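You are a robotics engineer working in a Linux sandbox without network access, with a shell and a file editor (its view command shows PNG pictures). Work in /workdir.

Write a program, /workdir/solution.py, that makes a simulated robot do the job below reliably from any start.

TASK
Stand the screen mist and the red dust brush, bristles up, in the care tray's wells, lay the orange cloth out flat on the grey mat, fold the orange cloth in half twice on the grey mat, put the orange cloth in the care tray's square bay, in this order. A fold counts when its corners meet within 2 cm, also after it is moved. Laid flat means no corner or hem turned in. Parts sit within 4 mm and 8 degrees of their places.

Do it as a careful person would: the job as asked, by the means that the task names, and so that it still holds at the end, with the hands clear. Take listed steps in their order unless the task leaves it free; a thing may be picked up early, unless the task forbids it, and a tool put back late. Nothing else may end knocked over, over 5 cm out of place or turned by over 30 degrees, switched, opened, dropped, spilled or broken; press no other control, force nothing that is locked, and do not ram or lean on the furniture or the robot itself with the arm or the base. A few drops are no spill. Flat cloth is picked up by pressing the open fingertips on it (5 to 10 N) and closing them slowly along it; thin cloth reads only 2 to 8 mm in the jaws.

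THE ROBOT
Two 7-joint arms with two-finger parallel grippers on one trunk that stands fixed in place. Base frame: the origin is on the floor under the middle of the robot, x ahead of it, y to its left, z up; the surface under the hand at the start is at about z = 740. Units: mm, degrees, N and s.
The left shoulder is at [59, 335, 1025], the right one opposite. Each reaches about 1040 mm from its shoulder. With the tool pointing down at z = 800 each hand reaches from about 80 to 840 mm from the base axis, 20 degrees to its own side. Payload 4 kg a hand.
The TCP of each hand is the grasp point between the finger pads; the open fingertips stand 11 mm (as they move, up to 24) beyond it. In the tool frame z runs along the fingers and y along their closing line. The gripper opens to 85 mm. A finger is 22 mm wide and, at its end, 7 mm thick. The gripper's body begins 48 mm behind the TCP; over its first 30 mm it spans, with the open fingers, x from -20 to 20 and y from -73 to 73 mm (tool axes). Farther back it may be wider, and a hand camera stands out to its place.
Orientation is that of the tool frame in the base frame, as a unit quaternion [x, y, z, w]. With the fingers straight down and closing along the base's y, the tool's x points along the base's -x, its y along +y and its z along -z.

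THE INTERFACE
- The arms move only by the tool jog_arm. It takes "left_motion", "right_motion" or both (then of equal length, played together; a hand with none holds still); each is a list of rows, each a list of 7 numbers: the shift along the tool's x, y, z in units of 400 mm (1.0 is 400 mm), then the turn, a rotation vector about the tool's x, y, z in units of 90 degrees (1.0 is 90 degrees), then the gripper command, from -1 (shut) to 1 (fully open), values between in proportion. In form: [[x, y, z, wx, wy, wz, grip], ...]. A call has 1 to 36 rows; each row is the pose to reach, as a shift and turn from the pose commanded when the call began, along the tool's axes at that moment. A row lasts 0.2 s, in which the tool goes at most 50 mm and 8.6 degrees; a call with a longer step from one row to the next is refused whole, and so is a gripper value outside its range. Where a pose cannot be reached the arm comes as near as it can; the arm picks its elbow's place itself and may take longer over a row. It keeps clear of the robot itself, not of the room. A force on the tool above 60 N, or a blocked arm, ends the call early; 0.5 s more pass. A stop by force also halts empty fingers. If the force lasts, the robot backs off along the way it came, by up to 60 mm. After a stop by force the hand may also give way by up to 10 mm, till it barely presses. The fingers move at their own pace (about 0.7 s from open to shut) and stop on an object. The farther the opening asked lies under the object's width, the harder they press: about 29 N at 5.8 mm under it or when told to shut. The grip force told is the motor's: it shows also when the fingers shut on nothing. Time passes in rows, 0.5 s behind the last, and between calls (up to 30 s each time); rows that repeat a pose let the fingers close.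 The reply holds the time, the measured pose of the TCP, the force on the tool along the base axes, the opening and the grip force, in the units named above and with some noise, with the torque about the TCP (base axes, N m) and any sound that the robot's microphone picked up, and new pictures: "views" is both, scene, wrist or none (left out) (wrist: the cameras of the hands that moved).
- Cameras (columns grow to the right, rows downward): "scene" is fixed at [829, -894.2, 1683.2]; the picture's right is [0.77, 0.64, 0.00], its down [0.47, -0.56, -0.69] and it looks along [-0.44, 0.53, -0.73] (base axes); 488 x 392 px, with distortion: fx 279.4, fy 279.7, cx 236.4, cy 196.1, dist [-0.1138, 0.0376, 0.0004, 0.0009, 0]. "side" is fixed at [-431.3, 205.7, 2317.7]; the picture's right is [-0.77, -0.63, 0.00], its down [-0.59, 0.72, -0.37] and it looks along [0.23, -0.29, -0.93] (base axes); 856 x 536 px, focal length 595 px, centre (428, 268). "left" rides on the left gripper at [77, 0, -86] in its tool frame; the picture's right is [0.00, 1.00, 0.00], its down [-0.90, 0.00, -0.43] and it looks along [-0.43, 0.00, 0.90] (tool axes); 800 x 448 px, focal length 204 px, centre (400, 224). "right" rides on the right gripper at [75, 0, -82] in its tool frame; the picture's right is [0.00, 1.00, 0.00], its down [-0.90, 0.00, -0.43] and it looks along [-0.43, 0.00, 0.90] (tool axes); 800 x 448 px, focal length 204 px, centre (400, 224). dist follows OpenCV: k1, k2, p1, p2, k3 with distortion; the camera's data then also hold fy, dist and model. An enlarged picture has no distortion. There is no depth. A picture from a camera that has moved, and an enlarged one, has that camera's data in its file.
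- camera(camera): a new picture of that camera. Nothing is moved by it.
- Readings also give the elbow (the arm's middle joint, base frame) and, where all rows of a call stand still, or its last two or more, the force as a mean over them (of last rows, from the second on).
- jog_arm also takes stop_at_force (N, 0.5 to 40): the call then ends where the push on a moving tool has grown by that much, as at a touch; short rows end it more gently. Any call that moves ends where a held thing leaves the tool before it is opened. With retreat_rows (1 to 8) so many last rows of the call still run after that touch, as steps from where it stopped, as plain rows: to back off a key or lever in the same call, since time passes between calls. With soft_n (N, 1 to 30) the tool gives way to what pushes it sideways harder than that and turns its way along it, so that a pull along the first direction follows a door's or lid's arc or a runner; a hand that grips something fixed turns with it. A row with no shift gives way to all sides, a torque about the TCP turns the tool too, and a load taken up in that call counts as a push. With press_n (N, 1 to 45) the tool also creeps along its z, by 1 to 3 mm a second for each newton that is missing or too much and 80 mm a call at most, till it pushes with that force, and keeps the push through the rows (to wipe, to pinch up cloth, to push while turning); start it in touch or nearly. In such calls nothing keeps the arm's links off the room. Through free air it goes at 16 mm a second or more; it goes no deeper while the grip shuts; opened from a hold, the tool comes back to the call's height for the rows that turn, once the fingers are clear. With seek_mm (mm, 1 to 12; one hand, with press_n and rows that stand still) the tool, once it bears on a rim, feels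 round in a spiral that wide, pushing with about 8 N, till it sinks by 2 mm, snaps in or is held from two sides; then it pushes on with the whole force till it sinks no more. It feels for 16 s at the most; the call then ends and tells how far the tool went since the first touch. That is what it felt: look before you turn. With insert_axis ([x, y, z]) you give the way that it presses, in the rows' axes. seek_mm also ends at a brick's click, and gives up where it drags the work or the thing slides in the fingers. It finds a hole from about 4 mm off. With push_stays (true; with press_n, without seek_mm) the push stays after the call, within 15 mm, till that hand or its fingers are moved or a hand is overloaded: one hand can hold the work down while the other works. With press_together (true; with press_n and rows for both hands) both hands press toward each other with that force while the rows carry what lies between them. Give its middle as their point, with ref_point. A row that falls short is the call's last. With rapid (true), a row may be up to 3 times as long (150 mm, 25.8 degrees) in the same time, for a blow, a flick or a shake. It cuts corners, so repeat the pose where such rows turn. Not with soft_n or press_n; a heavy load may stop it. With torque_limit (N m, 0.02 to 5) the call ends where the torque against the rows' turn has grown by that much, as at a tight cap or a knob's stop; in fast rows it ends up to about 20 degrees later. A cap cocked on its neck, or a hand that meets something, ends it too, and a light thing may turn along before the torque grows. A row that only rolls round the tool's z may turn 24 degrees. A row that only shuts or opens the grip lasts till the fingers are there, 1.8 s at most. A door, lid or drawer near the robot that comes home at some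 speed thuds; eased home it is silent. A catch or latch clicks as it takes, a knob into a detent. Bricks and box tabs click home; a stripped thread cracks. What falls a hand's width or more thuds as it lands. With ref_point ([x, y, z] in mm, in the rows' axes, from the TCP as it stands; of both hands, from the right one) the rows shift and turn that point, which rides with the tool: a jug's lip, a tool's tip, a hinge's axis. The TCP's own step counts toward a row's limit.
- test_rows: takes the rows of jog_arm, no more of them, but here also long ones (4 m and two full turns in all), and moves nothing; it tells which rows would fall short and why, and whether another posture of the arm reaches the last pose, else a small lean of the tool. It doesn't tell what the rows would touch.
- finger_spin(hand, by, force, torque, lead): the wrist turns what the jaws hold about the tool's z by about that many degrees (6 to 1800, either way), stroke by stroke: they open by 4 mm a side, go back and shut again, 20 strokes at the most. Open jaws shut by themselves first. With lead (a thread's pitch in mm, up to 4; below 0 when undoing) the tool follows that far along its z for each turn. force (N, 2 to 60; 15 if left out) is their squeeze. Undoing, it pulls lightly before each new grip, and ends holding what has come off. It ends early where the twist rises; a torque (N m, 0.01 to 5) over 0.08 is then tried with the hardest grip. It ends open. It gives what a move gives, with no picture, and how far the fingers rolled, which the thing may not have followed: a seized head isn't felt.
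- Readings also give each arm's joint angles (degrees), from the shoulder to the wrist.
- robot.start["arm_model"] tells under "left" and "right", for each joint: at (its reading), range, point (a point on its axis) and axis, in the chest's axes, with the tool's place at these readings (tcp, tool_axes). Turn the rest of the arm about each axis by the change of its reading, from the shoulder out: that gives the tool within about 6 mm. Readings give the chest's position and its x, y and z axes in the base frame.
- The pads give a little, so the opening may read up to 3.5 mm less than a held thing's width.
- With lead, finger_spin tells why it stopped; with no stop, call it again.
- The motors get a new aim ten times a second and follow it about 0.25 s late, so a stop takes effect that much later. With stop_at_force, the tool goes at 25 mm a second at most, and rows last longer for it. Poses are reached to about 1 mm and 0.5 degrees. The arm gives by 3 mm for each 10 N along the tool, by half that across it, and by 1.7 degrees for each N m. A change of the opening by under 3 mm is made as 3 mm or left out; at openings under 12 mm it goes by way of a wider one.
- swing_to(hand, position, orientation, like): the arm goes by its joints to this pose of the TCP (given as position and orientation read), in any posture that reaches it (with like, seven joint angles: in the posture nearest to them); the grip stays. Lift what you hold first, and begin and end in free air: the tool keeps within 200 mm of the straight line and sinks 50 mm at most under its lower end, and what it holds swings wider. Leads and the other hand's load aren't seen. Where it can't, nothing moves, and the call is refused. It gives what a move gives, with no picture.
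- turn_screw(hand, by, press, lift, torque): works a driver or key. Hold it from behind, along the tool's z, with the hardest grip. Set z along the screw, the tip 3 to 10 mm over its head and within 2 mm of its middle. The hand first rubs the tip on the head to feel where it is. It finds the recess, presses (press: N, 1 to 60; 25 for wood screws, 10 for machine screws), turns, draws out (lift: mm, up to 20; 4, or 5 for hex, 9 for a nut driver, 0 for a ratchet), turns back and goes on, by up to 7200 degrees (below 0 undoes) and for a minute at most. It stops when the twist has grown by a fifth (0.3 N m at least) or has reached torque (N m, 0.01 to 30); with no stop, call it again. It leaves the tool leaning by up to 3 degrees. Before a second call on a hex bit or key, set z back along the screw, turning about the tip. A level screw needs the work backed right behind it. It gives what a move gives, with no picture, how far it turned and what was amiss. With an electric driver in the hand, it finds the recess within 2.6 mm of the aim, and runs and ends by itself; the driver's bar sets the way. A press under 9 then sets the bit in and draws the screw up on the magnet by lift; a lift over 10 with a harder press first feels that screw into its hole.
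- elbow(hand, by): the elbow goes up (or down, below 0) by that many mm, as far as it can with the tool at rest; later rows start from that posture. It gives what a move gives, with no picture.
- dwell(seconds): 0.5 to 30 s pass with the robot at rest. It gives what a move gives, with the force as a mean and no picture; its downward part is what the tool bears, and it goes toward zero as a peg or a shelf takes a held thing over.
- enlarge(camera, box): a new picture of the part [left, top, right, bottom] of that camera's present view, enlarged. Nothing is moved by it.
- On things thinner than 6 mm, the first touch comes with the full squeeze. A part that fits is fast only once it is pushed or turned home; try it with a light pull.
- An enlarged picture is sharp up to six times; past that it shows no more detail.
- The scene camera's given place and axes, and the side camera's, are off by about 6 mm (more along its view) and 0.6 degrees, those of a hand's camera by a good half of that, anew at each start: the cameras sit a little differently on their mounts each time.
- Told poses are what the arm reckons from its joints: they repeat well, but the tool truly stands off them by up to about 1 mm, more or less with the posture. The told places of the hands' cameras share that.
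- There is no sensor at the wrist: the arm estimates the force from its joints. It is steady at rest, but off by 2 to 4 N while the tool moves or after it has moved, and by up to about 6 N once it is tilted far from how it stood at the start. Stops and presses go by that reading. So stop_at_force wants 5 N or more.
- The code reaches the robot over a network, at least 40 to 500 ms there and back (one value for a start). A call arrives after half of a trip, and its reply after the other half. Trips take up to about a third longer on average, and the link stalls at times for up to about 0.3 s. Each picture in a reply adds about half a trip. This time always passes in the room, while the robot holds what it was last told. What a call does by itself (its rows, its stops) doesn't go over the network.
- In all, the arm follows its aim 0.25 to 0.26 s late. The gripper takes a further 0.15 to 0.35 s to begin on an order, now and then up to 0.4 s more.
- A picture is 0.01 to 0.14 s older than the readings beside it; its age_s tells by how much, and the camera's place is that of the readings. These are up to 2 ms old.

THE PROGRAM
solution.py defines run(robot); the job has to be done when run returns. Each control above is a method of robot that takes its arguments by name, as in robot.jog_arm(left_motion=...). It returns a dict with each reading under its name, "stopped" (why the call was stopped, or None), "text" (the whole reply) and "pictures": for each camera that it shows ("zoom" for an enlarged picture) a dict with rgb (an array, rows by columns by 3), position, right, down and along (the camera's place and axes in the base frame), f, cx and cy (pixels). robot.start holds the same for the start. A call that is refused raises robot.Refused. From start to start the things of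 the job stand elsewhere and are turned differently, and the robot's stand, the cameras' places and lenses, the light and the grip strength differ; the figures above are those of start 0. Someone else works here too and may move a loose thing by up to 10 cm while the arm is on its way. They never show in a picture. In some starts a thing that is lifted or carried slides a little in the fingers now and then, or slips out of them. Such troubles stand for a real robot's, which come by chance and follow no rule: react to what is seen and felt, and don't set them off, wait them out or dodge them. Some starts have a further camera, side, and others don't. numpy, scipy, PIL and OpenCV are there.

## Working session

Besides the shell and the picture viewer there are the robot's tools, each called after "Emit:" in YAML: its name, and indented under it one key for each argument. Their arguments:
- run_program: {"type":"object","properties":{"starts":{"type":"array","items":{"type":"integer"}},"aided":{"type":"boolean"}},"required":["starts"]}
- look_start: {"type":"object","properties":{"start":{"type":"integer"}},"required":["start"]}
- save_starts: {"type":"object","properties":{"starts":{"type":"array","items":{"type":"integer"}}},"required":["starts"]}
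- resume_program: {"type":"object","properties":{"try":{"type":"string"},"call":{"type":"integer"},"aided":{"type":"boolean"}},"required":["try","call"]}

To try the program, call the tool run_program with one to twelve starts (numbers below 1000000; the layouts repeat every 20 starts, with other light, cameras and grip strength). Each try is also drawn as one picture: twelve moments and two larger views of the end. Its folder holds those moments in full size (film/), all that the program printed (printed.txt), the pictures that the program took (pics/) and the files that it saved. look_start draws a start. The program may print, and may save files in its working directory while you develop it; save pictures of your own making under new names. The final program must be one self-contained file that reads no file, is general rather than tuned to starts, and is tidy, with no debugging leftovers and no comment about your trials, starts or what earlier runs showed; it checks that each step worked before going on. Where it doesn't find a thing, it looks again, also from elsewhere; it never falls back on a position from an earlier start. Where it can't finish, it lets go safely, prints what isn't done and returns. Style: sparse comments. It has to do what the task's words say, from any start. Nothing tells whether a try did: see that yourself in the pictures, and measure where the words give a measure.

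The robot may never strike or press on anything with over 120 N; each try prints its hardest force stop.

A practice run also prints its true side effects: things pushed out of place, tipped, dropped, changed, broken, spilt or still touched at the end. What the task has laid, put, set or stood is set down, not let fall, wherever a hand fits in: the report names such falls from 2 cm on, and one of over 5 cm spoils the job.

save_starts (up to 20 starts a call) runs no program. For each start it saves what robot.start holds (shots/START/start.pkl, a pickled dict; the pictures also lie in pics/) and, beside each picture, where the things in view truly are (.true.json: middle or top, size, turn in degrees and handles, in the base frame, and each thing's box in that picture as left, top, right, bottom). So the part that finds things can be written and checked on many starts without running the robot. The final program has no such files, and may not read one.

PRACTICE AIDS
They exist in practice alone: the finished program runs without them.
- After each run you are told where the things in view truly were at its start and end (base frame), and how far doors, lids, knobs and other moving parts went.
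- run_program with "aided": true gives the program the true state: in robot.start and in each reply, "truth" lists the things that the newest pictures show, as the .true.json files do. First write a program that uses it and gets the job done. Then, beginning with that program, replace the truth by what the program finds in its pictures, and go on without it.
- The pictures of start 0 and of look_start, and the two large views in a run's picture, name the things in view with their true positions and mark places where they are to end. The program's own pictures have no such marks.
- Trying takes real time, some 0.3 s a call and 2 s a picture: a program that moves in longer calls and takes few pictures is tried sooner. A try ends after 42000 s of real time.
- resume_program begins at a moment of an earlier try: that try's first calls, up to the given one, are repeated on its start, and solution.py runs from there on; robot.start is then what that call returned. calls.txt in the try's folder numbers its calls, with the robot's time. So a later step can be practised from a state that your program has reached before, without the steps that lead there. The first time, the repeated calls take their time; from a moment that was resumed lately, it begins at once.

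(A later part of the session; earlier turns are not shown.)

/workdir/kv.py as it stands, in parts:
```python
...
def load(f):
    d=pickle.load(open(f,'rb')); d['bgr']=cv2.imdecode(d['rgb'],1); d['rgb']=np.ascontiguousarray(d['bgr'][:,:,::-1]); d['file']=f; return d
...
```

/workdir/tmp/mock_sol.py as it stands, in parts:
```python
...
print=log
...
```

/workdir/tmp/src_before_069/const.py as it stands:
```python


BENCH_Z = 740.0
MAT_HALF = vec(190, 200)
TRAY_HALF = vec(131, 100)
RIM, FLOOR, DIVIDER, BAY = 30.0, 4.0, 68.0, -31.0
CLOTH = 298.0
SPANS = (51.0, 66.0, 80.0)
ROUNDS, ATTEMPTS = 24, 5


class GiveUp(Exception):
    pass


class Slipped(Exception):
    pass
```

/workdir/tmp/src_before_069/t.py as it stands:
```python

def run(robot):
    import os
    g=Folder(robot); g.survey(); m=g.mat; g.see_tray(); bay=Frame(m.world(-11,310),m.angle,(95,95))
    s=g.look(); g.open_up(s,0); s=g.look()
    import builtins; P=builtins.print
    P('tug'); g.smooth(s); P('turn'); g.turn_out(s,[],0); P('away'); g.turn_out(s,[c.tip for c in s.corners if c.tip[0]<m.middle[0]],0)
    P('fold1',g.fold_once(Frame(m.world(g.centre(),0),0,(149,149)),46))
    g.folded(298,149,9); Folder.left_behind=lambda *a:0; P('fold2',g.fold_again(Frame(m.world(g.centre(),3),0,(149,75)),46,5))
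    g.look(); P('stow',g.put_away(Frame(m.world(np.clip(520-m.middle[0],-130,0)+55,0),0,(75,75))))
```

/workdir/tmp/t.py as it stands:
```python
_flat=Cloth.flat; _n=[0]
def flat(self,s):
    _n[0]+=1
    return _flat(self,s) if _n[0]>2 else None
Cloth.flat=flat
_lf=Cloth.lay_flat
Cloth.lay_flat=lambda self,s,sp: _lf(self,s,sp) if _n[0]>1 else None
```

```bash
cd /workdir; cat src/const.py src/shape.py src/rig.py src/blog.py src/exp22.py src/guard.py src/dev.py
```

```text
BENCH_Z = 740.0
MAT_HALF = vec(190, 200)
TRAY_HALF = vec(131, 100)
RIM, FLOOR, DIVIDER, BAY = 30.0, 4.0, 68.0, -31.0
BAY_HALF = vec(95, 95)
CLOTH = 298.0
SPANS = (51.0, 66.0, 80.0)
SLANT = 50
# The folded cloth's way into the bay: place in the bay's frame, height, yaw and pitch.
TOW = ((-128, -290, 22, 20, 0), (-126, -170, 40, 5, 0), (-110, -90, 62, -5, 5), (-88, -25, 62, -15, 10), (-45, 22, 50, -30, 15))
ROUNDS, ATTEMPTS = 24, 5


class GiveUp(Exception):
    pass


class Slipped(Exception):
    pass


def normal(v):
    return np.stack([-v[..., 1], v[..., 0]], -1)


def angle_from(u, v):
    """Counterclockwise, from 0 to 360."""
    return np.degrees(np.arctan2((normal(u) * v).sum(-1), (u * v).sum(-1))) % 360


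def line_through(points):
    """Middle and direction of the line through the points, from first to last, and their largest miss."""
    middle = points.mean(0)
    way = np.linalg.svd(points - middle, full_matrices=False)[2][0]
    way *= np.sign(way @ (points[-1] - points[0]))
    return middle, way, float(np.abs((points - middle) @ normal(way)).max())


def crossing(p, u, q, v):
    return p + u * ((q - p) @ normal(v)) / (u @ normal(v))


class Corner:
    """A point of the outline with its two legs; doubt stays under 1 for a corner of the cloth that lies flat and free."""

    def __init__(self, sight, index):
        legs = [line_through(sight.walk(index, way, 5, 28)) for way in (1, -1)]
        self.legs = [leg[1] for leg in legs]
        self.inward = unit(self.legs[0] + self.legs[1])
        angle = float(angle_from(*self.legs))
        self.tip = crossing(*legs[0][:2], *legs[1][:2]) if 50 < angle < 130 else sight.line[index]
        grid = np.array([(a, b) for a in range(4, 27, 2) for b in range(4, 27, 2) if a + b < 36])
        blunt = np.linalg.norm(sight.line - self.tip, axis=1).min()
        self.doubt = norm([(angle - 90) / 12, blunt / 8, max(leg[2] for leg in legs) / 4,
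                           sight.roughness(self.tip + grid @ np.array(self.legs))])
        self.cost = min(self.doubt, 3)

    def near(self, places):
        return int(any(norm(self.tip - p[:2]) < 90 for p in places))

    def leg_to(self, xy):
        """Which leg points toward xy, and by how many degrees it misses."""
        off = [abs(wrap(heading(xy[:2] - self.tip) - heading(leg))) for leg in self.legs]
        return int(np.argmin(off)), min(off)


class Sight:
    """The cloth as the pictures show it: its outline on the bench and its corners."""

    @classmethod
    def of(cls, pics, chart, hidden=()):
        """None where the pictures don't show the cloth."""
        mask = largest(morph(np.all([chart.mask(pic, orange) for pic in pics], 0), cv2.MORPH_OPEN, 1))
        return cls(pics, chart, mask, hidden) if mask.sum() * chart.cell ** 2 > 2000 else None

    def __init__(self, pics, chart, mask, hidden):
        self.chart, self.mask = chart, mask
        self.area = mask.sum() * chart.cell ** 2
        self.open = self.area / CLOTH ** 2
        self.line = chart.outline(self.mask)
        self.shades = []
        for pic in pics:
            r, g, b = channels(chart.draw(pic), 1.3)
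            hue = (r - b) / (r + b + 8)
            self.shades.append((np.log(r + g + 8), hue - np.median(hue[self.mask])))
        bend = angle_from(np.roll(self.line, -20, 0) - self.line, np.roll(self.line, 20, 0) - self.line)
        peaks = np.flatnonzero((bend == ndimage.minimum_filter1d(bend, 31, mode="wrap")) & (bend < 155))
        self.corners = [corner for corner in (Corner(self, i) for i in peaks) if not corner.near(hidden)]

    def walk(self, index, way, first, last):
        return self.line[(index + way * np.arange(first, last)) % len(self.line)]

    def roughness(self, points):
        """How unevenly the cloth is shaded at the points, in the best of the pictures."""
        seen = [[self.chart.read(image, points) for image in shade] for shade in self.shades]
        return min(norm([light.std() / 0.09, hue.std() / 0.04, hue.mean() / 0.15]) for light, hue in seen)

    def covers(self, points):
        return self.chart.read(self.mask, points) > 0.5

    def side_cost(self, p, q):
        """How unlike a side of the cloth the line from p to q is."""
        off = (self.line - p) @ normal(unit(q - p))
        return abs(norm(q - p) - 290) / 45 + min(off.max(), -off.min()) / 25 if 170 < norm(q - p) < 335 else np.inf

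    def pairs(self, spent, across):
        """Corners that may be neighbours, with a cost for each two; the one farther along across comes first."""
        found = [(self.side_cost(a.tip, b.tip) + (a.cost + b.cost) / 2 + (0, 0.7, 4)[a.near(spent) + b.near(spent)], a, b)
                 for a in self.corners for b in self.corners if (a.tip - b.tip) @ across > 90]
        return sorted((item for item in found if item[0] < 9), key=lambda item: item[0])

    def tip_toward(self, way):
        return self.line[np.argmax(self.line @ way)]

    def box(self, near):
        """The rectangle round the cloth, and how far the cloth falls short of its worst corner."""
        frame = Frame.around(self.line, near)
        return frame, max(np.linalg.norm(self.line - p, axis=1).min() for p in frame.corners())


def free_hem(a, b):
    """Whether both corners lie free, a side's length apart, and face each other."""
    return (max(a.doubt, b.doubt) < 1.4 and 235 < norm(a.tip - b.tip) < 320
            and max(a.leg_to(b.tip)[1], b.leg_to(a.tip)[1]) < 27 and a.leg_to(b.tip)[0] != b.leg_to(a.tip)[0])


class Eyes(Rig):
    """The rig with its hand cameras, calibrated on the mat."""

    def __init__(self, robot):
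        super().__init__(robot)
        self.fixes = {h: np.zeros(6) for h in HANDS}
        self.z = BENCH_Z
        self.mat = self.tray = None

    def raw_picture(self, h):
        return self.call("camera", camera=h)["pictures"][h]

    def picture(self, h, points=None):
        """A picture of the hand's camera, enlarged to the points if there are any."""
        if points is None:
            return remounted(self.raw_picture(h), self.fixes[h])
        first = self.robot.start["pictures"][h]
        carry = self.rot(h) * Rotation.from_quat(self.robot.start[h + "_orientation"]).inv()
        camera = dict(first, **{k: carry.apply(np.array(first[k])) for k in ("right", "down", "along")})
        camera["position"] = self.pos(h) + carry.apply(first["position"] - self.robot.start[h + "_position"])
        uv, size = project(camera, points), np.array(first["rgb"].shape[1::-1])
        low = np.clip(uv.min(0), 0, size - 40)
        box = np.r_[low, np.clip(uv.max(0), low + 40, size)].astype(int).tolist()
        return remounted(self.call("enlarge", camera=h, box=box)["pictures"]["zoom"], self.fixes[h])

    def rest_pose(self, h):
        return vec(470, 260 * SIDE[h], 1070), (0, 12)

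    def lean_to_reach(self, h, p, tilt, spare=18.0):
        """The tilt, leaned away from the shoulder just enough to reach p without folding the wrist too far."""
        arm = self.arms[h]
        away = toward(heading(p - arm.shoulder))
        for extra in np.arange(0, 75, 2.0):
            turn = Rotation.from_rotvec(at((away[1], -away[0]), 0) * extra, degrees=True) * turn_of(tilt)
            fingers = turn.apply([0, 0, 1])
            wrist = p - fingers * arm.hand_length - arm.shoulder
            rise = np.degrees(np.arcsin(wrist[2] / norm(wrist)))
            bend = np.degrees(np.arccos(min(1.0, norm(wrist) / arm.length))) * 1.15
            lean = np.degrees(np.arctan2(fingers[:2] @ away, -fingers[2]))
            if arm.length - norm(wrist) > spare and rise - bend - lean < 15:
                break
        leaned = tilt_of(turn)
        leaned[0] = tilt[0] + wrap(leaned[0] - tilt[0])
        return leaned

    def reachable(self, h, p, yaw, pitch=0.0, spare=18.0):
        return self.lean_to_reach(h, p, (yaw, pitch, 0), spare)

    def level_tilt(self, h, places, yaw, height=50):
        """Both fingertips level, and the hand pitched as far as it needs to reach the places; None if it can't."""
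        for pitch in np.arange(0, 41, 2.0):
            if all(self.arms[h].slack(at(p, self.z + height) - to_tip((yaw, pitch)), (yaw, pitch)) > 9 for p in places):
                return vec(yaw, pitch, 0)
        return None

    def rise(self, hands, height=120):
        paths = {}
        for h in hands:
            p = at(self.pos(h), max(self.pos(h)[2], self.z + height))
            paths[h] = [(p, self.lean_to_reach(h, p, self.tilt(h)))]
        self.run(paths)

    def survey(self):
        """Brings both arms to their working posture, finds the mat and calibrates the cameras on it."""
        for h in HANDS:
            p, tilt = self.rest_pose(h)
            if not self.swing(h, p, tilt):
                self.go(h, p, self.tilt(h))
                self.swing(h, p + vec(40, 60 * SIDE[h], 40), tilt)
        views = []
        for shift in (vec(0, 0, 0), vec(130, 0, 30), vec(30, 200, 60), vec(30, -200, 60)):
            self.run({h: [(self.rest_pose(h)[0] + shift, (0, 12), 85)] for h in HANDS})
            views += [(h, self.raw_picture(h)) for h in HANDS]
            self.mat = find_mat([pic for _, pic in views], self.z)
            if self.mat:
                break
        else:
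            raise GiveUp("the grey mat was not found")
        for back, out, height, yaw, pitch in ((40, 200, 210, -70, 5), (90, 190, 190, 0, 35), (90, 150, 240, 60, 0)):
            paths = {}
            for h in HANDS:
                p = at(self.mat.world(-back, out * SIDE[h]), self.z + height)
                p[0] = max(p[0], 420 + 2 * pitch)
                paths[h] = [(p, self.reachable(h, p, yaw * SIDE[h], pitch))]
            self.run(paths, hold=1)
            views += [(h, self.raw_picture(h)) for h in HANDS]
        self.mat, self.z, self.fixes = fit_mounts(views, self.mat, self.z)

def _wrap(cls,name,before=None):
    f=getattr(cls,name)
    def wrapped(self,*a,**k):
        if before: before(self,*a,**k)
        r=f(self,*a,**k); log('>>',name,r if isinstance(r,(bool,type(None))) else round(r,2) if isinstance(r,float) else '')
        return r
    setattr(cls,name,wrapped)
def _pb(self,pinches,**k):
    for h,p in pinches.items(): log('   PINCH',h,'start',ints(p.start),'out',int(heading(p.out)),'span',p.span,'share',p.share,'tilt',ints(p.tilt))
_wrap(Hands,'pinch',_pb)
for n in('lay_flat','turn_over','open_up','lay_away','trail','smooth','stretch'): _wrap(Cloth,n)
for n in('fold_once','fold_again','stow','left_behind'): _wrap(Folder,n)
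_wrap(Hands,'recover'); _wrap(Folder,'fetch'); _wrap(Cloth,'spread')
_look=Hands.look
CAP=[1e9]
def _lk(self):
    if self.now["time_s"]>CAP[0]: raise GiveUp('cap')
    s=_look(self); t=thing(self); sq,gap=s.box(self.mat.angle)
    log('OPEN %d/%d'%(100*s.open,100*t['lies_open'] if t else 0),'box',ints(self.mat.local(sq.middle)),int(sq.angle),np.round(sq.half,1).tolist(),'gap %.1f fill %.3f'%(gap,s.area/4/sq.half.prod()))
    return s
Hands.look=_lk
def corners_now(g):
    t=thing(g); return np.array(t['own_corners']) if t else np.zeros((4,3))
def spread4(g):
    c=corners_now(g); return int(max(norm(a-b) for a in c for b in c))
def pairs2(g):
    c=corners_now(g); return min(([int(norm(c[a]-c[b])),int(norm(c[d]-c[e]))] for a,b,d,e in((0,1,2,3),(0,3,1,2))),key=max)
def top(g,bay):
    p=at(bay.middle-vec(60,0),g.z+260); g.go('left',p,g.reachable('left',p,0),85)
    g.picture('left',lift_to(Frame(bay.middle,0,(120,120)).corners(),g.z))
def WATCH(g): pass
def ticket():
    try:
        n=int(open('/workdir/tmp/counter').read()); open('/workdir/tmp/counter','w').write(str(n+1)); return n
    except Exception as e:
        log('NOCOUNTER',e); return 0
def close(g,h,p,r=45):
    g.picture(h,lift_to(Frame(p,0,(r,r)).corners(),g.z))
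_see=Placer.see_tray
def _st(self):
    if self.now['time_s']>CAP[0]: raise GiveUp('cap')
    r=_see(self); log('TRAY',self.tray.middle.round(1),round(self.tray.angle,1)); return r
Placer.see_tray=_st
def tips(g,h,r=42):
    p=g.tip(h); c=Frame(p[:2],0,(r,r*0.8)).corners()
    g.picture(h,np.vstack([lift_to(c,g.z),lift_to(c,p[2]+10)]))

_folded=Folder.folded
def _fd(self,length,width,slack):
    r=_folded(self,length,width,slack); fr,gap=LAST[0].box(self.mat.angle)
    log('CHECK',bool(r),(2*fr.half-(length,width)).round(1),round(gap,1),'pairs',pairs2(self),'spread',spread4(self),(corners_now(self)-corners_now(self).mean(0)).round().astype(int).tolist() if length<200 else ''); return r
Folder.folded=_fd
LAST=[None]
_of=Sight.of.__func__
def _of2(cls,*a,**k):
    LAST[0]=_of(cls,*a,**k); return LAST[0]
Sight.of=classmethod(_of2)
_inbay=Folder.in_bay
def _ib(self,bay):
    r=_inbay(self,bay)
    if LAST[0]:
        fr,gap=LAST[0].box(bay.angle)
        log('BAY',r,(2*fr.half-CLOTH/2).round(1),round(gap,1),ints(fr.middle-bay.middle),round(fr.angle),'out %.1f'%bay.outside(LAST[0].line).max(),'spread',spread4(self),ints(corners_now(self)-at(bay.middle,744)))
    return r
Folder.in_bay=_ib
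def _show(cls,name,fmt):
    f=getattr(cls,name)
    def wrapped(self,*a,**k):
        r=f(self,*a,**k); log(fmt(self,r,*a,**k)); return r
    setattr(cls,name,wrapped)
_show(Placer,'locate',lambda g,r,*a:f'LOCATED {r.foot.round(1)} {r.lean:.0f} {r.match:.2f}')
_show(Placer,'lower',lambda g,r,*a:f'SHORT {r:.1f}')
_show(Placer,'seated',lambda g,r,*a:f'SEATED {r}')
_show(Cloth,'lay_away',lambda g,r,slant=0:f'SLANT {slant}' if slant else '')

_show(Placer,'fallen_grasp',lambda g,r,*a:f'GRASP {ints(r.p)} {ints(r.tilt)} room {r.room:.1f} girth {r.girth} stands {r.stands}')
_wrap(Placer,'roll_aside')

_siw=Placer.stand_in_well
def _siw2(self,item,others):
    WHAT[0]=item.name; r=_siw(self,item,others); log(item.name.split()[-1].upper(),'DONE'); WHAT[0]='orange cloth'; return r
Placer.stand_in_well=_siw2
_show(Job,'work',lambda g,r:'ALL DONE %d'%g.now['time_s'])
CAP[0]=600
_run22=run
def run(robot):
    if start_index(robot)%2: ROLL[0]=8; SHIFT[0]=3
    log('VAR',ROLL,SHIFT)
    _run22(robot)

_run=run
def run(robot):
    try: _run(robot)
    except Exception:
        import traceback; log('CRASH',traceback.format_exc())

import time as _time, pickle as _pickle
T0=_time.time()
def log(*a):
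    with open('log.txt','a') as f: f.write(' '.join(str(x) for x in a)+'\n')
print=log
def thing(g,name='orange cloth'):
    for t in g.now.get('truth') or []:
        if t['name'] == name:
            return t
def ints(v): return np.round(np.array(v,float)).astype(int).tolist()
_N=[0]; WHAT=['orange cloth']
_call=Rig.call
def _logged(self,name,**kw):
    import sys
    f=sys._getframe(1); st=[]
    while f and len(st)<8:
        st.append(f.f_code.co_name); f=f.f_back
    st=[s for s in st if s not in('run','go','picture','raw_picture','<listcomp>','<dictcomp>','<module>','_run_code','_run_module_as_main','wrapped')] or ['run']
    try:
        r=_call(self,name,**kw)
    except self.robot.Refused as e:
        log('   REFUSED',name,'/'.join(st[:2]),e); raise
    _N[0]+=1
    s=f"#{_N[0]} {r.get('time_s')}s/{_time.time()-T0:.0f} {name[:4]} {'<'.join(st[:2])}"
    if name not in('camera','enlarge'):
        for h in HANDS:
            if h+'_motion' in kw or kw.get('hand')==h:
                s+=f" | {h[0]} {ints(self.pos(h))} {ints(self.tilt(h))} w{self.width(h)} F{ints(self.force(h))}"
                if 'press_n' in kw and h+'_ft_torque' in self.now: s+=' T%.2f r%.1f'%(self.rot(h).inv().apply(self.now[h+'_ft_torque'])[0],self.tilt(h)[2])
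    t=thing(self,WHAT[0])
    if t and 'own_corners' not in t: s+=f" I{ints(t['centre'])} t{t['tilt']}"
    elif t and (name!='jog_arm' or getattr(self,'mat',None) is not None): s+=f" C{ints(t['own_corners'])} {t['lies_open']}"
    if r.get('stopped'): s+=' STOP '+r['stopped'][:70]
    for l in r.get('text','').split('\n'):
        if 'reach' in l or 'sound' in l or 'heard' in l: s+=' !! '+l[:150]
    log(s.replace(', ',','))
    for c,pic in (r.get('pictures') or {}).items():
        h=kw.get('camera',c)
        d=dict(pic); d['rgb']=cv2.imencode('.png',pic['rgb'][:,:,::-1])[1]; d['hand']=h
        d['fix']=getattr(self,'fixes',{}).get(h); d['z']=getattr(self,'z',740)
        m=getattr(self,'mat',None); d['mat']=None if m is None else (m.middle,m.angle,m.half)
        d['now']={k:v for k,v in self.now.items() if k not in('pictures','text')}
        _pickle.dump(d,open(f"k{_N[0]:03d}_{st[0]}_{h[0]}.pkl",'wb'))
    return r
Rig.call=_logged

_LP=[[496.5, 220.5, 982.7], [423.0, 181.3, 1081.8], [492.5, 230.8, 1057.7], [421.0, 185.7, 1076.3], [485.5, 396.7, 1055.6], [537.0, 272.3, 976.4], [422.7, 181.4, 1084.9], [482.7, 249.8, 1027.5], [474.1, 265.2, 1056.4], [541.6, 315.7, 978.0], [489.2, 355.9, 1081.4], [511.3, 363.3, 1003.5], [493.0, 328.9, 1016.8], [483.8, 247.8, 1065.2], [469.6, 272.5, 1011.9], [501.0, 319.5, 1053.9], [517.4, 165.9, 1002.7], [485.1, 245.6, 1035.5], [482.4, 250.6, 1047.6], [525.1, 509.6, 1039.6]]
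def start_index(robot):
    return int(np.argmin(np.linalg.norm(np.array(_LP)-np.array(robot.start['left_position']),axis=1)))
```

```bash
cd /workdir; cat src/base.py src/items.py
```

```text
import itertools

import cv2
import numpy as np
from scipy import ndimage, optimize
from scipy.spatial.transform import Rotation

HANDS = ("left", "right")
SIDE = {"left": 1.0, "right": -1.0}
UP = np.array([0.0, 0.0, 1.0])


def vec(*a):
    return np.array(a, float)


def norm(v):
    return float(np.linalg.norm(v))


def unit(v):
    return np.asarray(v, float) / max(norm(v), 1e-9)


def at(xy, z):
    return vec(xy[0], xy[1], z)


def heading(v):
    return float(np.degrees(np.arctan2(v[1], v[0])))


def toward(angle):
    return vec(np.cos(np.radians(angle)), np.sin(np.radians(angle)))


def wrap(angle, period=360.0):
    return (angle + period / 2) % period - period / 2


def turn_of(tilt):
    """Tool rotation for (yaw, pitch, roll); all zero is fingers down with the camera on the far side."""
    yaw, pitch, roll = (tuple(tilt) + (0.0, 0.0))[:3]
    return Rotation.from_euler("ZXY", [yaw, roll, -pitch], degrees=True) * Rotation.from_euler("x", np.pi)


def tilt_of(rotation):
    yaw, roll, pitch = (rotation * Rotation.from_euler("x", np.pi)).as_euler("ZXY", degrees=True)
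    return vec(yaw, -pitch, roll)


def tip_length(opening):
    """How far the fingertips stand beyond the TCP."""
    return np.sqrt(57 ** 2 - (opening / 2 - 6) ** 2) - 33


def to_tip(tilt, opening=0.0):
    """From the TCP to the lowest edge of the fingertips."""
    x, _, z = turn_of(tilt).as_matrix().T
    return z * tip_length(opening) - x * 11 * np.clip(x[2] * 10, -1, 1)


class Arm:
    """Kinematics of one arm, from the model that the robot gives."""

    def __init__(self, start, hand):
        model = start["arm_model"][hand]
        chest, axes = np.array(start["chest position"]), np.array(start["chest axes"])
        self.zero = np.array(model["at"])
        self.range = np.array(model["range"])
        self.points = np.array(model["point"]) @ axes + chest
        self.axes = np.array(model["axis"]) @ axes
        self.tcp = np.array(model["tcp"]) @ axes + chest
        self.tool = (np.array(model["tool_axes"]) @ axes).T
        self.shoulder = self.points[1]
        self.length = norm(self.points[3] - self.points[1]) + norm(self.points[5] - self.points[3])
        self.hand_length = norm(self.tcp - self.points[5])
        self.home = vec(0, 25, 0, 90, 0, 65, 0)

    def forward(self, joints):
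        p, tool = self.tcp, self.tool
        turns = Rotation.from_rotvec(self.axes * (joints - self.zero)[:, None], degrees=True).as_matrix()
        for point, turn in zip(self.points[::-1], turns[::-1]):
            p, tool = point + turn @ (p - point), turn @ tool
        return p, tool

    def posture(self, p, tilt):
        """Joint angles near the home posture for a pose, and the miss in mm."""
        goal = turn_of(tilt).as_matrix()

        def miss(q):
            tcp, tool = self.forward(q)
            return np.r_[tcp - p, 200 * (tool - goal).ravel(), 0.02 * (q - self.home)]

        fit = optimize.least_squares(miss, self.home, bounds=(self.range[:, 0] + 2, self.range[:, 1] - 2), max_nfev=40)
        return fit.x, norm(fit.fun[:12])

    def slack(self, p, tilt):
        """How much farther the arm could stretch at this pose."""
        return self.length - norm(p - turn_of(tilt).apply([0, 0, self.hand_length]) - self.shoulder)


class Rig:
    """Moves the hands to poses in the base frame and keeps the newest readings."""

    def __init__(self, robot):
        self.robot = robot
        self.now = dict(robot.start)
        self.arms = {h: Arm(robot.start, h) for h in HANDS}
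        self.opening = {h: 0.0 if self.now[h + "_grip_force"] > 5 else min(85.0, self.width(h)) for h in HANDS}

    def call(self, name, **kw):
        reply = getattr(self.robot, name)(**kw)
        self.now.update(reply)
        return reply

    def pos(self, h):
        return np.array(self.now[h + "_position"], float)

    def rot(self, h):
        return Rotation.from_quat(self.now[h + "_orientation"])

    def tilt(self, h):
        yaw, pitch, roll = tilt_of(self.rot(h))
        return vec(wrap(yaw + 45 * SIDE[h]) - 45 * SIDE[h], pitch, roll)

    def width(self, h):
        return self.now[h + "_grip_width"]

    def force(self, h):
        return np.array(self.now[h + "_contact_force"], float)

    def swing(self, h, p, tilt):
        joints, _ = self.arms[h].posture(p, tilt)
        try:
            self.call("swing_to", hand=h, position=p.tolist(), orientation=turn_of(tilt).as_quat().tolist(),
                      like=joints.tolist())
        except self.robot.Refused:
            return False
        return norm(self.pos(h) - p) < 20

    def plan(self, paths, step, turn):
        """Cuts paths of (position, tilt, opening) into rows that the hands play together; None keeps a value."""
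        last = {h: (self.pos(h), self.tilt(h), self.opening[h]) for h in paths}
        out = {h: [] for h in paths}
        for i in range(max(len(path) for path in paths.values())):
            goal, count = {}, 1
            for h, path in paths.items():
                p, tilt, w = (tuple(path[min(i, len(path) - 1)]) + (None, None))[:3]
                p = last[h][0] if p is None else p
                tilt = last[h][1] if tilt is None else np.r_[tilt, 0, 0][:3]
                goal[h] = (p, tilt, last[h][2] if w is None else w)
                change = np.abs(tilt - last[h][1])
                count = max(count, norm(p - last[h][0]) / step, (np.hypot(*change[:2]) + change[2]) / turn)
            shares = np.linspace(0, 1, int(np.ceil(count)) + 1)[1:]
            for h in paths:
                (p0, t0, _), (p1, t1, w) = last[h], goal[h]
                out[h] += [(p0 + (p1 - p0) * s, t0 + (t1 - t0) * s, w) for s in shares]
            last = goal
        return out

    def run(self, paths, step=48.0, turn=8.2, hold=0, **kw):
        """Plays the paths; tells whether every hand got to the end of its own."""
        plan = {h: rows + rows[-1:] * hold for h, rows in self.plan(paths, step, turn).items()}
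        for i in range(0, len(next(iter(plan.values()))), 36):
            motions = {}
            for h, rows in plan.items():
                p0, back = self.pos(h), self.rot(h).inv()
                motions[h + "_motion"] = [np.r_[back.apply(p - p0) / 400,
                                                (back * turn_of(tilt)).as_rotvec(degrees=True) / 90,
                                                np.clip(w / 42.5 - 1, -1, 1)].tolist()
                                          for p, tilt, w in rows[i:i + 36]]
            try:
                reply = self.call("jog_arm", **motions, **kw)
            except self.robot.Refused:
                return False
            arrived = not reply["stopped"]
            for h, rows in plan.items():
                p, tilt, self.opening[h] = rows[i:i + 36][-1]
                off = np.degrees((self.rot(h).inv() * turn_of(tilt)).magnitude())
                arrived &= "press_n" in kw or (norm(self.pos(h) - p) < 8 and off < 4)
            if not arrived:
                return False
        return True

    def go(self, h, p=None, tilt=None, w=None, **kw):
        return self.run({h: [(p, tilt, w)]}, **kw)


class Grasp:
    """The fingertips reach depth beyond the spot, and are open by spare more than the girth that they are to hold."""

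    def __init__(self, spot, tilt, depth, girth, spare, cost, stands=False):
        self.tilt, self.girth, self.opening, self.cost, self.stands = tilt, girth, girth + spare, cost, stands
        self.p = spot + turn_of(tilt).apply([0, 0, depth - tip_length(girth)])
        self.room = 0.0

    def hand(self):
        """Points on the fingers, their links, the gripper's body and its camera."""
        half, end = self.opening / 2, tip_length(self.opening)
        blocks = (((-11, -4, 4, 11), np.arange(self.girth / 2 + 2, half + 8), (end, end - 10, end - 20)),
                  ((-11, 11), (half, half + 12, half + 22), (end - 40,)), ((-20, 20), (0, 35, 70), (-48,)),
                  ((60, 95), (0, 25), (-75, -100)))
        points = np.vstack([list(itertools.product(*block)) for block in blocks])
        return self.p + turn_of(self.tilt).apply(np.vstack([points, points * vec(1, -1, 1)]))


class Placer(Eyes):
    """Stands the round things in their wells, with the left hand."""

    foot_in_hand = girth = None

    def overview(self, turn):
        """A picture of the bench to the mat's left; each turn has another viewpoint."""
        u, v, height = ((-60, 310, 240), (-10, 200, 290), (-110, 400, 290), (20, 330, 330), (-60, 20, 300))[turn % 5]
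        p = at(self.mat.world(u, v), self.z + height)
        self.rise(["left"], 150)
        self.go("left", p, self.reachable("left", p, self.mat.angle, 15), 85, hold=1)
        return self.picture("left")

    def see_tray(self):
        for turn in range(4):
            pic = self.overview(turn)
            tray = find_tray(pic, self.mat.world(20, 290), self.z)
            if tray:
                self.tray = tray
                return pic
        raise GiveUp("the care tray was not found")

    def floor(self, xy):
        return self.z + FLOOR * (self.tray.outside(xy) < 0)

    def close_up(self, item, xy, tilt, opening, aside=0.0):
        """A picture from just over the place, a little to the camera's side of it."""
        p = at(xy[:2] + toward(tilt[0]) * 25 + toward(tilt[0] + 90) * aside, self.z + 130)
        self.go("left", p, self.lean_to_reach("left", p, tilt, spare=5), opening, hold=1)
        return self.picture("left", Pose(at(xy, self.z)).box(item.height, item.radius + 45))

    def any_pose(self, item, xy):
        """The pose of a thing that doesn't stand upright, from two sides."""
        pics = [self.close_up(item, xy, (0, 12), 85, aside) for aside in (-55, 55)]
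        axes = [at(way, 0) for way in circle(8)]
        seeds = [item.fit(pics, Pose(at(xy, self.floor(xy) + item.radius) - axis * item.grip * 0.7, axis)) for axis in axes]
        seeds = sorted(seeds, key=lambda pose: -pose.match)[:3] + [Pose(at(xy, self.floor(xy) + 10))]
        return max((item.fit(pics, pose, 5) for pose in seeds), key=lambda pose: pose.match)

    def locate(self, item, pic):
        for turn in range(1, 6):
            spots = item.spots(pic, self.z)
            poses = [item.fit([pic], Pose(at(xy, self.floor(xy)))) for xy in spots]
            best = max(poses, key=lambda pose: pose.match, default=None)
            if best and best.match > 0.5 and self.tray.outside(best.foot) > 0:
                return best
            for xy in spots[:2]:
                pose = self.any_pose(item, xy)
                if pose.match > 0.5:
                    return pose if pose.lean > 6 else Pose(pose.foot)
            pic = self.overview(turn)
        raise GiveUp(f"the {item.name} was not found")

    def place_pitch(self, item):
        tilt = self.level_tilt("left", [self.tray.world(item.well.place + vec(15, 0))], 0, 90)
        if tilt is None:
            raise GiveUp("the wells are out of reach")
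        return max(tilt[1], 8.0)

    def room(self, points, others):
        """How far the points stay from the bench, the tray, its wells and the other things."""
        height, inside = points[:, 2] - self.z, self.tray.outside(points)
        wall = np.minimum(np.abs(inside + 1.5), np.maximum(np.abs(self.tray.local(points)[:, 0] - DIVIDER), inside)) - 1.5
        posts = [(self.tray.world(it.well.place), it.well.outer, it.well.height) for it in (MIST, BRUSH)]
        posts += [(xy, other.radius, other.height + FLOOR) for other, xy in others]
        gaps = [np.maximum(np.linalg.norm(points[:, :2] - xy, axis=1) - radius, height - top) for xy, radius, top in posts]
        return min(np.min(gaps), np.maximum(wall, height - RIM).min(), 4 * (height - FLOOR * (inside < 0)).min())

    def best_grasp(self, grasps, others, ample):
        for grasp in grasps:
            grasp.room = self.room(grasp.hand(), others)
            if self.arms["left"].slack(grasp.p + UP * 45, grasp.tilt) < 3:
                grasp.room -= 99
        return max(grasps, key=lambda grasp: min(grasp.room, ample) - grasp.cost)

    def upright_grasp(self, item, pose, others):
        spot, pitch = pose.foot + UP * item.grip, self.place_pitch(item)
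        return self.best_grasp([Grasp(spot, vec(yaw, pitch, 0), 10, 2 * item.radius, 18, abs(yaw) / 30)
                                for yaw in (0, 15, -15, 28, -28, 60, -60, 90, -90)], others, 14)

    def fallen_grasp(self, item, pose, others):
        """Best a grasp that lets the hand stand the thing up; else any that has room, to lay it on the mat first."""
        yaw, girth = wrap(heading(pose.axis)), 2 * item.radius
        pitch = max(self.place_pitch(item), pose.lean - 25) - pose.lean
        grasps = [Grasp(pose.foot + pose.axis * item.grip, vec(yaw, pitch, 0), 6, girth, 12, -2, stands=True)]
        for pitch, depth in itertools.product((0, 15, -15, 30, -30), (7, 4)):
            cost = abs(pitch) / 30 + (depth < 5) / 2
            for back, turn, roll in itertools.product((0, 10, 20), (0, 180), (0, 14, -14, 28, -28)):
                grasps.append(Grasp(pose.foot + pose.axis * (item.grip - back), vec(wrap(yaw + turn), pitch, roll),
                                    depth, girth, 6, cost + abs(roll) / 14))
            for aside, turn in itertools.product((0, 6, -6), (90, -90)) if item.height < 70 else ():
                spot = pose.foot + pose.axis * item.height / 2 + at(toward(yaw + 90), 0) * aside
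                grasps.append(Grasp(spot, vec(wrap(yaw + turn), pitch, (pose.lean - 90) * np.sign(turn)), depth, item.height, 8, cost + 1.5))
        return self.best_grasp([grasp for grasp in grasps if abs(grasp.tilt[0]) < 125], others, 4)

    def roll_aside(self, item, pose):
        """Rolls a lying thing toward the tray's middle under the shut fingertips."""
        top = pose.foot + pose.axis * item.grip * 0.8 + UP * item.radius
        way = toward(heading(pose.axis) + 90)
        inward = self.tray.world((BAY if self.tray.local(top)[0] < DIVIDER else item.well.place[0]), 0) - top[:2]
        tilt = self.reachable("left", top + UP * 24, wrap(heading(pose.axis), 180))
        self.run({"left": [(top + UP * up - to_tip(tilt), tilt, 0) for up in (70, 8)]}, hold=2)
        self.run({"left": [(None,)] * 6 + [(self.pos("left") + at(way, 0) * 18 * np.sign(way @ inward),)]}, step=4, press_n=4)

    def pick(self, item, pose, others):
        """Takes the thing and notes where its foot is in the tool's axes; tells the grasp, None if it failed."""
        grasp = (self.fallen_grasp if pose.lean else self.upright_grasp)(item, pose, others)
        for _ in range(0 if pose.lean else 3):
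            seen = item.fit([self.close_up(item, pose.foot, grasp.tilt, grasp.opening)], pose)
            moved, pose = norm(seen.foot - pose.foot), seen
            if pose.match < 0.5:
                return None
            grasp = self.upright_grasp(item, pose, others)
            if moved < 10:
                break
        before = grasp.p - turn_of(grasp.tilt).apply([0, 0, 25 * bool(pose.lean)])
        self.go("left", at(before, max(grasp.p[2] + 50, self.z + item.height + 32)), grasp.tilt, grasp.opening)
        if (pose.lean and grasp.room < 0.5) or not self.run({"left": [(before, grasp.tilt), (grasp.p,)]}, step=5, stop_at_force=9):
            return None
        if not pose.lean:
            seen = item.fit([self.picture("left", pose.box(item.height, item.radius + 15))], pose)
            if seen.match < 0.35 or norm(seen.foot - pose.foot) > 6:
                return None
        self.girth = grasp.girth
        self.go("left", w=grasp.girth - 8, hold=3)
        if not self.has():
            self.go("left", w=grasp.opening + 4, hold=2)
            return None
        self.foot_in_hand = self.rot("left").inv().apply(pose.foot - self.pos("left")) * vec(1, 0, 1)
        return grasp

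    def has(self):
        return abs(self.width("left") - self.girth + 1) < 5.5

    def bring(self, foot, tilt, **kw):
        """Moves the foot of the held thing."""
        self.go("left", foot - turn_of(tilt).apply(self.foot_in_hand), tilt, **kw)
        if not self.has():
            raise Slipped

    def lower(self, foot, tilt):
        """Lets the held thing down until it bears; tells by how much it stays over the place."""
        self.bring(foot - UP * 7, tilt, step=2.5, stop_at_force=7)
        return self.above(foot)

    def foot(self):
        return self.pos("left") + self.rot("left").apply(self.foot_in_hand)

    def above(self, foot):
        return (self.foot() - foot)[2]

    def release(self, item):
        self.go("left", w=self.girth + 16, hold=2)
        self.go("left", self.pos("left") + UP * (item.height - item.grip + 30), step=20)

    def set_on_mat(self, item, ahead, height, tilt):
        """Sets the held thing on the mat with its foot at that height, to take it anew from there."""
        foot = at(self.mat.world(np.clip(ahead - self.mat.middle[0], -160, 80), 100), self.z + height)
        self.bring(at(foot, self.foot()[2]), self.tilt("left"), step=30)
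        self.bring(foot + UP * 40, tilt, step=30)
        self.bring(foot + UP * 14, tilt, step=15)
        self.lower(foot, tilt)
        self.release(item)

    def insert(self, item, tilt, height):
        """Carries the thing low over the tray, finds its well and lets it down in it; tells where that is, else None."""
        well, near = item.well, self.tray.world(item.well.place)
        self.bring(at(near - toward(tilt[0]) * 55, self.z + height), tilt, step=30, hold=1)
        middle = well.find(self.picture("left", Pose(at(near, self.z + well.height)).box(0, 48)), near, self.z)
        if middle is None:
            return None
        seat = at(middle, self.z + FLOOR)
        self.bring(at(middle, self.z + RIM + 14), tilt, step=25)
        self.bring(at(middle, self.z + well.height + 8), tilt, step=8, hold=1)
        short = self.lower(seat, tilt)
        if short > 4:
            self.go("left", hold=2, press_n=12, seek_mm=6, insert_axis=self.rot("left").inv().apply(-UP).tolist())
            if self.above(seat) > 8.5:
                self.bring(at(middle, self.z + RIM + 18), tilt, step=15)
                return None
        self.release(item)
        return middle

    def seated(self, item, near):
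        """Whether the thing stands on the floor of its well."""
        pic = self.close_up(item, near, (0, 10), 85)
        pose = item.fit([pic], Pose(at(near, self.z + FLOOR)), sunk=item.well.height - FLOOR)
        return pose.match > 0.5 and norm(pose.foot[:2] - near) < 4

    def deliver(self, item, pose, grasp, others):
        """Takes the held thing to its well, or to the mat if the grasp won't do for that; tells where the well is."""
        well = self.tray.world(item.well.place)
        lane = Frame((pose.foot[:2] + well) / 2, heading(well - pose.foot[:2]), (norm(well - pose.foot[:2]) / 2, 0))
        height = 44 + item.radius * np.sin(np.radians(pose.lean))
        if any(lane.outside(xy) < 42 for _, xy in others):
            height = 70
        self.bring(at(self.foot(), self.z + height), grasp.tilt, step=15)
        yaw, pitch, roll = grasp.tilt
        if pose.lean and not grasp.stands:
            yaw = np.clip(yaw - wrap(heading(pose.axis)), -100, 100)
            self.set_on_mat(item, 470, item.radius * np.sin(np.radians(pose.lean)), vec(yaw, pitch, roll))
        elif pose.lean > 20 or abs(yaw) > 35:
            self.set_on_mat(item, 600, 0, vec(0 if pose.lean else yaw, pitch + pose.lean, 0))
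        else:
            tilt = vec(np.clip(0.3 * yaw, -8, 8), pitch + pose.lean, 0)
            middle = self.insert(item, tilt, height)
            if middle is None:
                self.set_on_mat(item, 600, 0, tilt)
            return middle
        return None

    def stand_in_well(self, item, other):
        """Tells where the well is that the thing then stands in."""
        for _ in range(12):
            pic = self.see_tray()
            pose = self.locate(item, pic)
            if norm(pose.foot[:2] - self.tray.world(item.well.place)) < 7 and not pose.lean and pose.foot[2] < self.z + FLOOR + 5:
                return pose.foot[:2]
            others = [(other, other.fit([pic], Pose(at(xy, self.floor(xy)))).foot[:2]) for xy in other.spots(pic, self.z)[:1]]
            grasp = self.pick(item, pose, others)
            if grasp is None:
                if pose.lean > 60 and self.tray.outside(pose.foot) < 25:
                    self.roll_aside(item, pose)
                continue
            try:
                middle = self.deliver(item, pose, grasp, others)
                if middle is not None and self.seated(item, middle):
                    return middle
            except Slipped:
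                self.go("left", w=self.girth + 16, hold=2)
        raise GiveUp(f"the {item.name} is not in its well")
```

```bash
cd /workdir; grep -h "^BAY" runs/06[5-9]*/log.txt runs/070*/log.txt | cut -c1-200; cat src/exp33.py src/t.py; grep -n "joint angles" -r src/*.py mock.py | head; python3 - <<'E'
import pickle
s=pickle.load(open('shots/0/start.pkl','rb'))
print(s['arm_model']['right']['range'], [k for k in s if 'joint' in k])
E
```

```text
BAY [15.9 26.2] 29.1 [-8, -25] spread 65 [[65, -87, 12], [13, -107, 34], [35, -101, 36], [68, -89, 4]]
BAY [92.6 36.4] 88.9 [27, -60] spread 218 [[-77, -72, 2], [-66, -100, 27], [103, -195, -3], [49, -170, -3]]
BAY [ 3.1 61.8] 51.1 [10, -61] spread 131 [[66, -78, 16], [-22, -173, -3], [-16, -172, -2], [68, -79, 15]]
BAY [6.9 2.1] 14.5 [14, -19] spread 20 [[-40, -93, 22], [-50, -95, 15], [-44, -95, 20], [-34, -97, 27]]
BAY False [ 7.4 -0.5] 11.6 [-17, 21] -10 out 7.0 spread 10 [[-90, -34, 20], [-91, -38, 20], [-93, -34, 22], [-95, -30, 26]]
BAY False [23.9 -0.4] 22.8 [-9, 14] -4 out 3.0 spread 32 [[-71, -57, 4], [-70, -55, 3], [-93, -45, 23], [-94, -44, 22]]
BAY True [-0.5  5.6] 19.9 [1, 19] 7 out -1.0 spread 15 [[-67, -50, 1], [-61, -64, 2], [-63, -63, 2], [-61, -53, 4]]

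def run(robot):
    g=resumed(robot,Folder)
    strip=Frame((517.5,8),1.3,(149.8,74))
    if g.fold_again(strip,46,5.5):
        log('PUT',g.put_away())

def run(robot):
    import builtins; P=builtins.print
    g=Job(robot); g.survey(); m=g.mat; g.see_tray(); bay=Frame(m.world(-11,310),m.angle,(95,95))
    s=g.look(); s=g.look()
    P('slant'); g.turn_out(s,[],g.mat.axes[1],50,0); P('look'); g.look()
    Folder.left_behind=lambda *a:0; P('fold2',g.fold_again(Frame(m.world(g.centre(),3),0,(149,75)),46,5))
    P('stow',g.stow(Frame(m.world(-70,-90),0,(75,75)),bay,52)); P(g.in_bay(bay)); g.fetch(bay); P(g.put_away())
    g.clear_hands()
mock.py:25:            d.update({h+'_position':s.p[h].tolist(),h+'_orientation':s.r[h].as_quat().tolist(),h+'_grip_width':max(s.w[h],float(os.environ.get('W',2))),h+'_grip_force':0,h+'_contact_force':[0,0,0],h+'_joint angles':[0,25,0,90,0,65,0]})
[[-175.0, 175.0], [-126.0, 126.0], [-175.0, 175.0], [2.0, 145.0], [-175.0, 175.0], [-117.0, 117.0], [-175.0, 175.0]] ['left_joint angles', 'right_joint angles']
```

```bash
cd /workdir; grep -h "lay_down\|carry<stow\|^TRAY" runs/070_start87/log.txt runs/070_start84/log.txt | sed 's/ C\[\[.*//' | cut -c1-170 | tail -42; grep -h "gather<fold_again\|gather<stow\|gather<pinch" runs/070_start8[4578]/log.txt | sed 's/ C\[\[.*//' | grep fold_again | cut -c1-200
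```

```text
TRAY [635.9 263.3] -0.0
TRAY [636.  263.4] -0.0
#183 386.0s/3254 jog_ carry<lay_down | l [746,-182,921] [0,22,-24] w2.0 F[-1,1,-1] | r [482,-192,918] [0,0,0] w2.0 F[-2,1,-1]
#184 390.0s/3313 jog_ carry<lay_down | l [745,14,775] [0,22,0] w2.0 F[0,0,0] | r [480,14,773] [1,0,0] w2.0 F[1,0,-1]
#185 393.4s/3341 jog_ lay_down<lay_ridge | l [747,63,827] [0,22,0] w50.5 F[0,0,-3] | r [482,62,824] [0,0,0] w49.9 F[-2,-1,-3]
#205 434.6s/3802 jog_ carry<lay_down | l [718,-66,925] [90,-14,-9] w2.0 F[-1,-1,-1] | r [723,-210,926] [-90,-22,0] w3.2 F[0,2,-1]
#206 439.0s/3863 jog_ carry<lay_down | l [471,-65,779] [90,-14,-8] w2.0 F[2,-2,1] | r [470,-210,780] [-90,-22,8] w3.2 F[1,5,1]
#207 442.2s/3890 jog_ lay_down<lay_ridge | l [425,-68,835] [90,-14,-8] w40.3 F[-1,0,-2] | r [426,-211,836] [-90,-22,8] w40.0 F[0,0,0]
TRAY [636.  263.3] -0.0
#220 468.9s/4114 jog_ carry<stow | l [477,-26,787] [20,0,0] w2.9 F[0,0,-1]
#221 471.1s/4161 jog_ carry<stow | l [479,93,805] [5,0,0] w2.9 F[0,-1,-2]
#222 472.9s/4201 jog_ carry<stow | l [492,173,828] [-5,5,0] w2.9 F[1,0,-2]
#223 474.7s/4238 jog_ carry<stow | l [514,239,829] [-15,9,0] w2.3 F[0,0,0]
#224 476.3s/4275 jog_ carry<stow | l [555,288,818] [-30,15,0] w2.3 F[-1,-1,0]
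#225 478.1s/4318 jog_ carry<lay_down | l [627,313,794] [-45,15,0] w2.9 F[-1,1,0]
#226 479.1s/4344 jog_ carry<lay_down | l [635,320,782] [-45,15,0] w2.9 F[0,-2,3]
#227 482.4s/4398 jog_ lay_down<stow | l [672,358,832] [-45,15,0] w50.5 F[-1,0,-2]
TRAY [584.3 363.7] 0.0
TRAY [584.3 363.7] 0.0
#268 526.6s/3973 jog_ carry<lay_down | l [703,-82,919] [0,2,-24] w2.0 F[0,-3,0] | r [430,-92,917] [0,0,0] w2.0 F[0,0,1]
#269 530.7s/4038 jog_ carry<lay_down | l [703,114,772] [0,2,0] w2.0 F[-1,-1,-2] | r [430,114,772] [0,0,0] w2.0 F[-2,0,1]
#270 534.2s/4071 jog_ lay_down<lay_ridge | l [703,163,823] [0,2,0] w50.0 F[0,-2,0] | r [431,164,824] [0,0,0] w50.0 F[0,0,2]
#290 575.3s/4632 jog_ carry<lay_down | l [672,34,924] [90,-14,0] w2.0 F[-2,-2,-2] | r [671,-111,923] [-90,-22,0] w2.8 F[0,1,3]
#291 579.7s/4711 jog_ carry<lay_down | l [413,35,779] [90,-14,-26] w2.0 F[2,-1,0] | r [414,-111,780] [-90,-22,22] w2.8 F[1,2,0]
#292 583.6s/4742 jog_ lay_down<lay_ridge | l [367,33,839] [90,-14,-25] w40.0 F[2,1,-1] | r [372,-111,836] [-90,-22,16] w40.0 F[0,0,2]
TRAY [586.2 363.7] 0.0
#305 609.1s/4953 jog_ carry<stow | l [428,74,786] [20,0,0] w4.8 F[-1,1,0]
#306 611.2s/4996 jog_ carry<stow | l [429,194,804] [5,0,0] w4.8 F[-1,-2,-1]
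#307 613.0s/5031 jog_ carry<stow | l [443,274,827] [-5,5,0] w4.8 F[-1,-1,0]
#308 614.6s/5067 jog_ carry<stow | l [463,339,827] [-15,10,0] w4.8 F[0,2,-2]
#309 616.1s/5100 jog_ carry<stow | l [506,389,817] [-30,15,0] w4.8 F[0,0,-2]
#310 617.9s/5138 jog_ carry<lay_down | l [577,413,792] [-45,15,0] w4.8 F[0,0,0]
#311 618.8s/5159 jog_ carry<lay_down | l [586,422,779] [-45,15,0] w5.2 F[-2,0,-1]
#312 622.2s/5207 jog_ lay_down<stow | l [622,456,832] [-45,15,0] w50.4 F[0,1,-1]
#284 566.0s/4464 jog_ gather<fold_again | l [565,122,766] [91,-14,0] w6.0 F[-3,-3,8] T-0.08 r-0.2 | r [567,-8,766] [-89,-22,0] w6.0 F[-3,0,8] T0.01 r0.0
#285 567.9s/4497 jog_ gather<fold_again | l [564,122,781] [91,-14,0] w2.0 F[-1,-1,1] | r [566,-8,782] [-89,-22,0] w2.8 F[1,0,1]
#271 523.4s/4140 jog_ gather<fold_again | l [618,26,767] [91,-14,0] w4.5 F[0,-3,9] T-0.04 r-0.2 | r [618,-107,767] [-89,-22,0] w3.8 F[-4,-1,6] T0.17 r0.1
#272 525.2s/4177 jog_ gather<fold_again | l [616,27,781] [91,-14,0] w1.9 F[0,-1,-2] | r [618,-107,782] [-89,-22,0] w2.9 F[-2,-2,0]
#199 425.2s/3647 jog_ gather<fold_again | l [621,20,767] [91,-14,0] w5.5 F[-4,0,7] T-0.36 r-0.2 | r [622,-109,768] [-89,-22,0] w6.1 F[-4,0,8] T0.13 r-0.2
#200 427.1s/3679 jog_ gather<fold_again | l [621,22,781] [90,-14,0] w2.0 F[-1,2,-2] | r [623,-110,783] [-89,-22,0] w3.2 F[-1,2,-2]
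#178 323.2s/2398 jog_ gather<fold_again | l [616,123,767] [90,-14,0] w1.9 F[-1,-1,7] T-0.05 r-0.1 | r [614,-5,768] [-90,-22,0] w1.6 F[-4,-2,6] T0.36 r-0.1
#179 324.4s/2421 jog_ gather<fold_again | l [615,124,782] [89,-14,0] w1.9 F[-1,0,0] | r [615,-6,783] [-90,-22,0] w1.6 F[-2,-1,-1]
```

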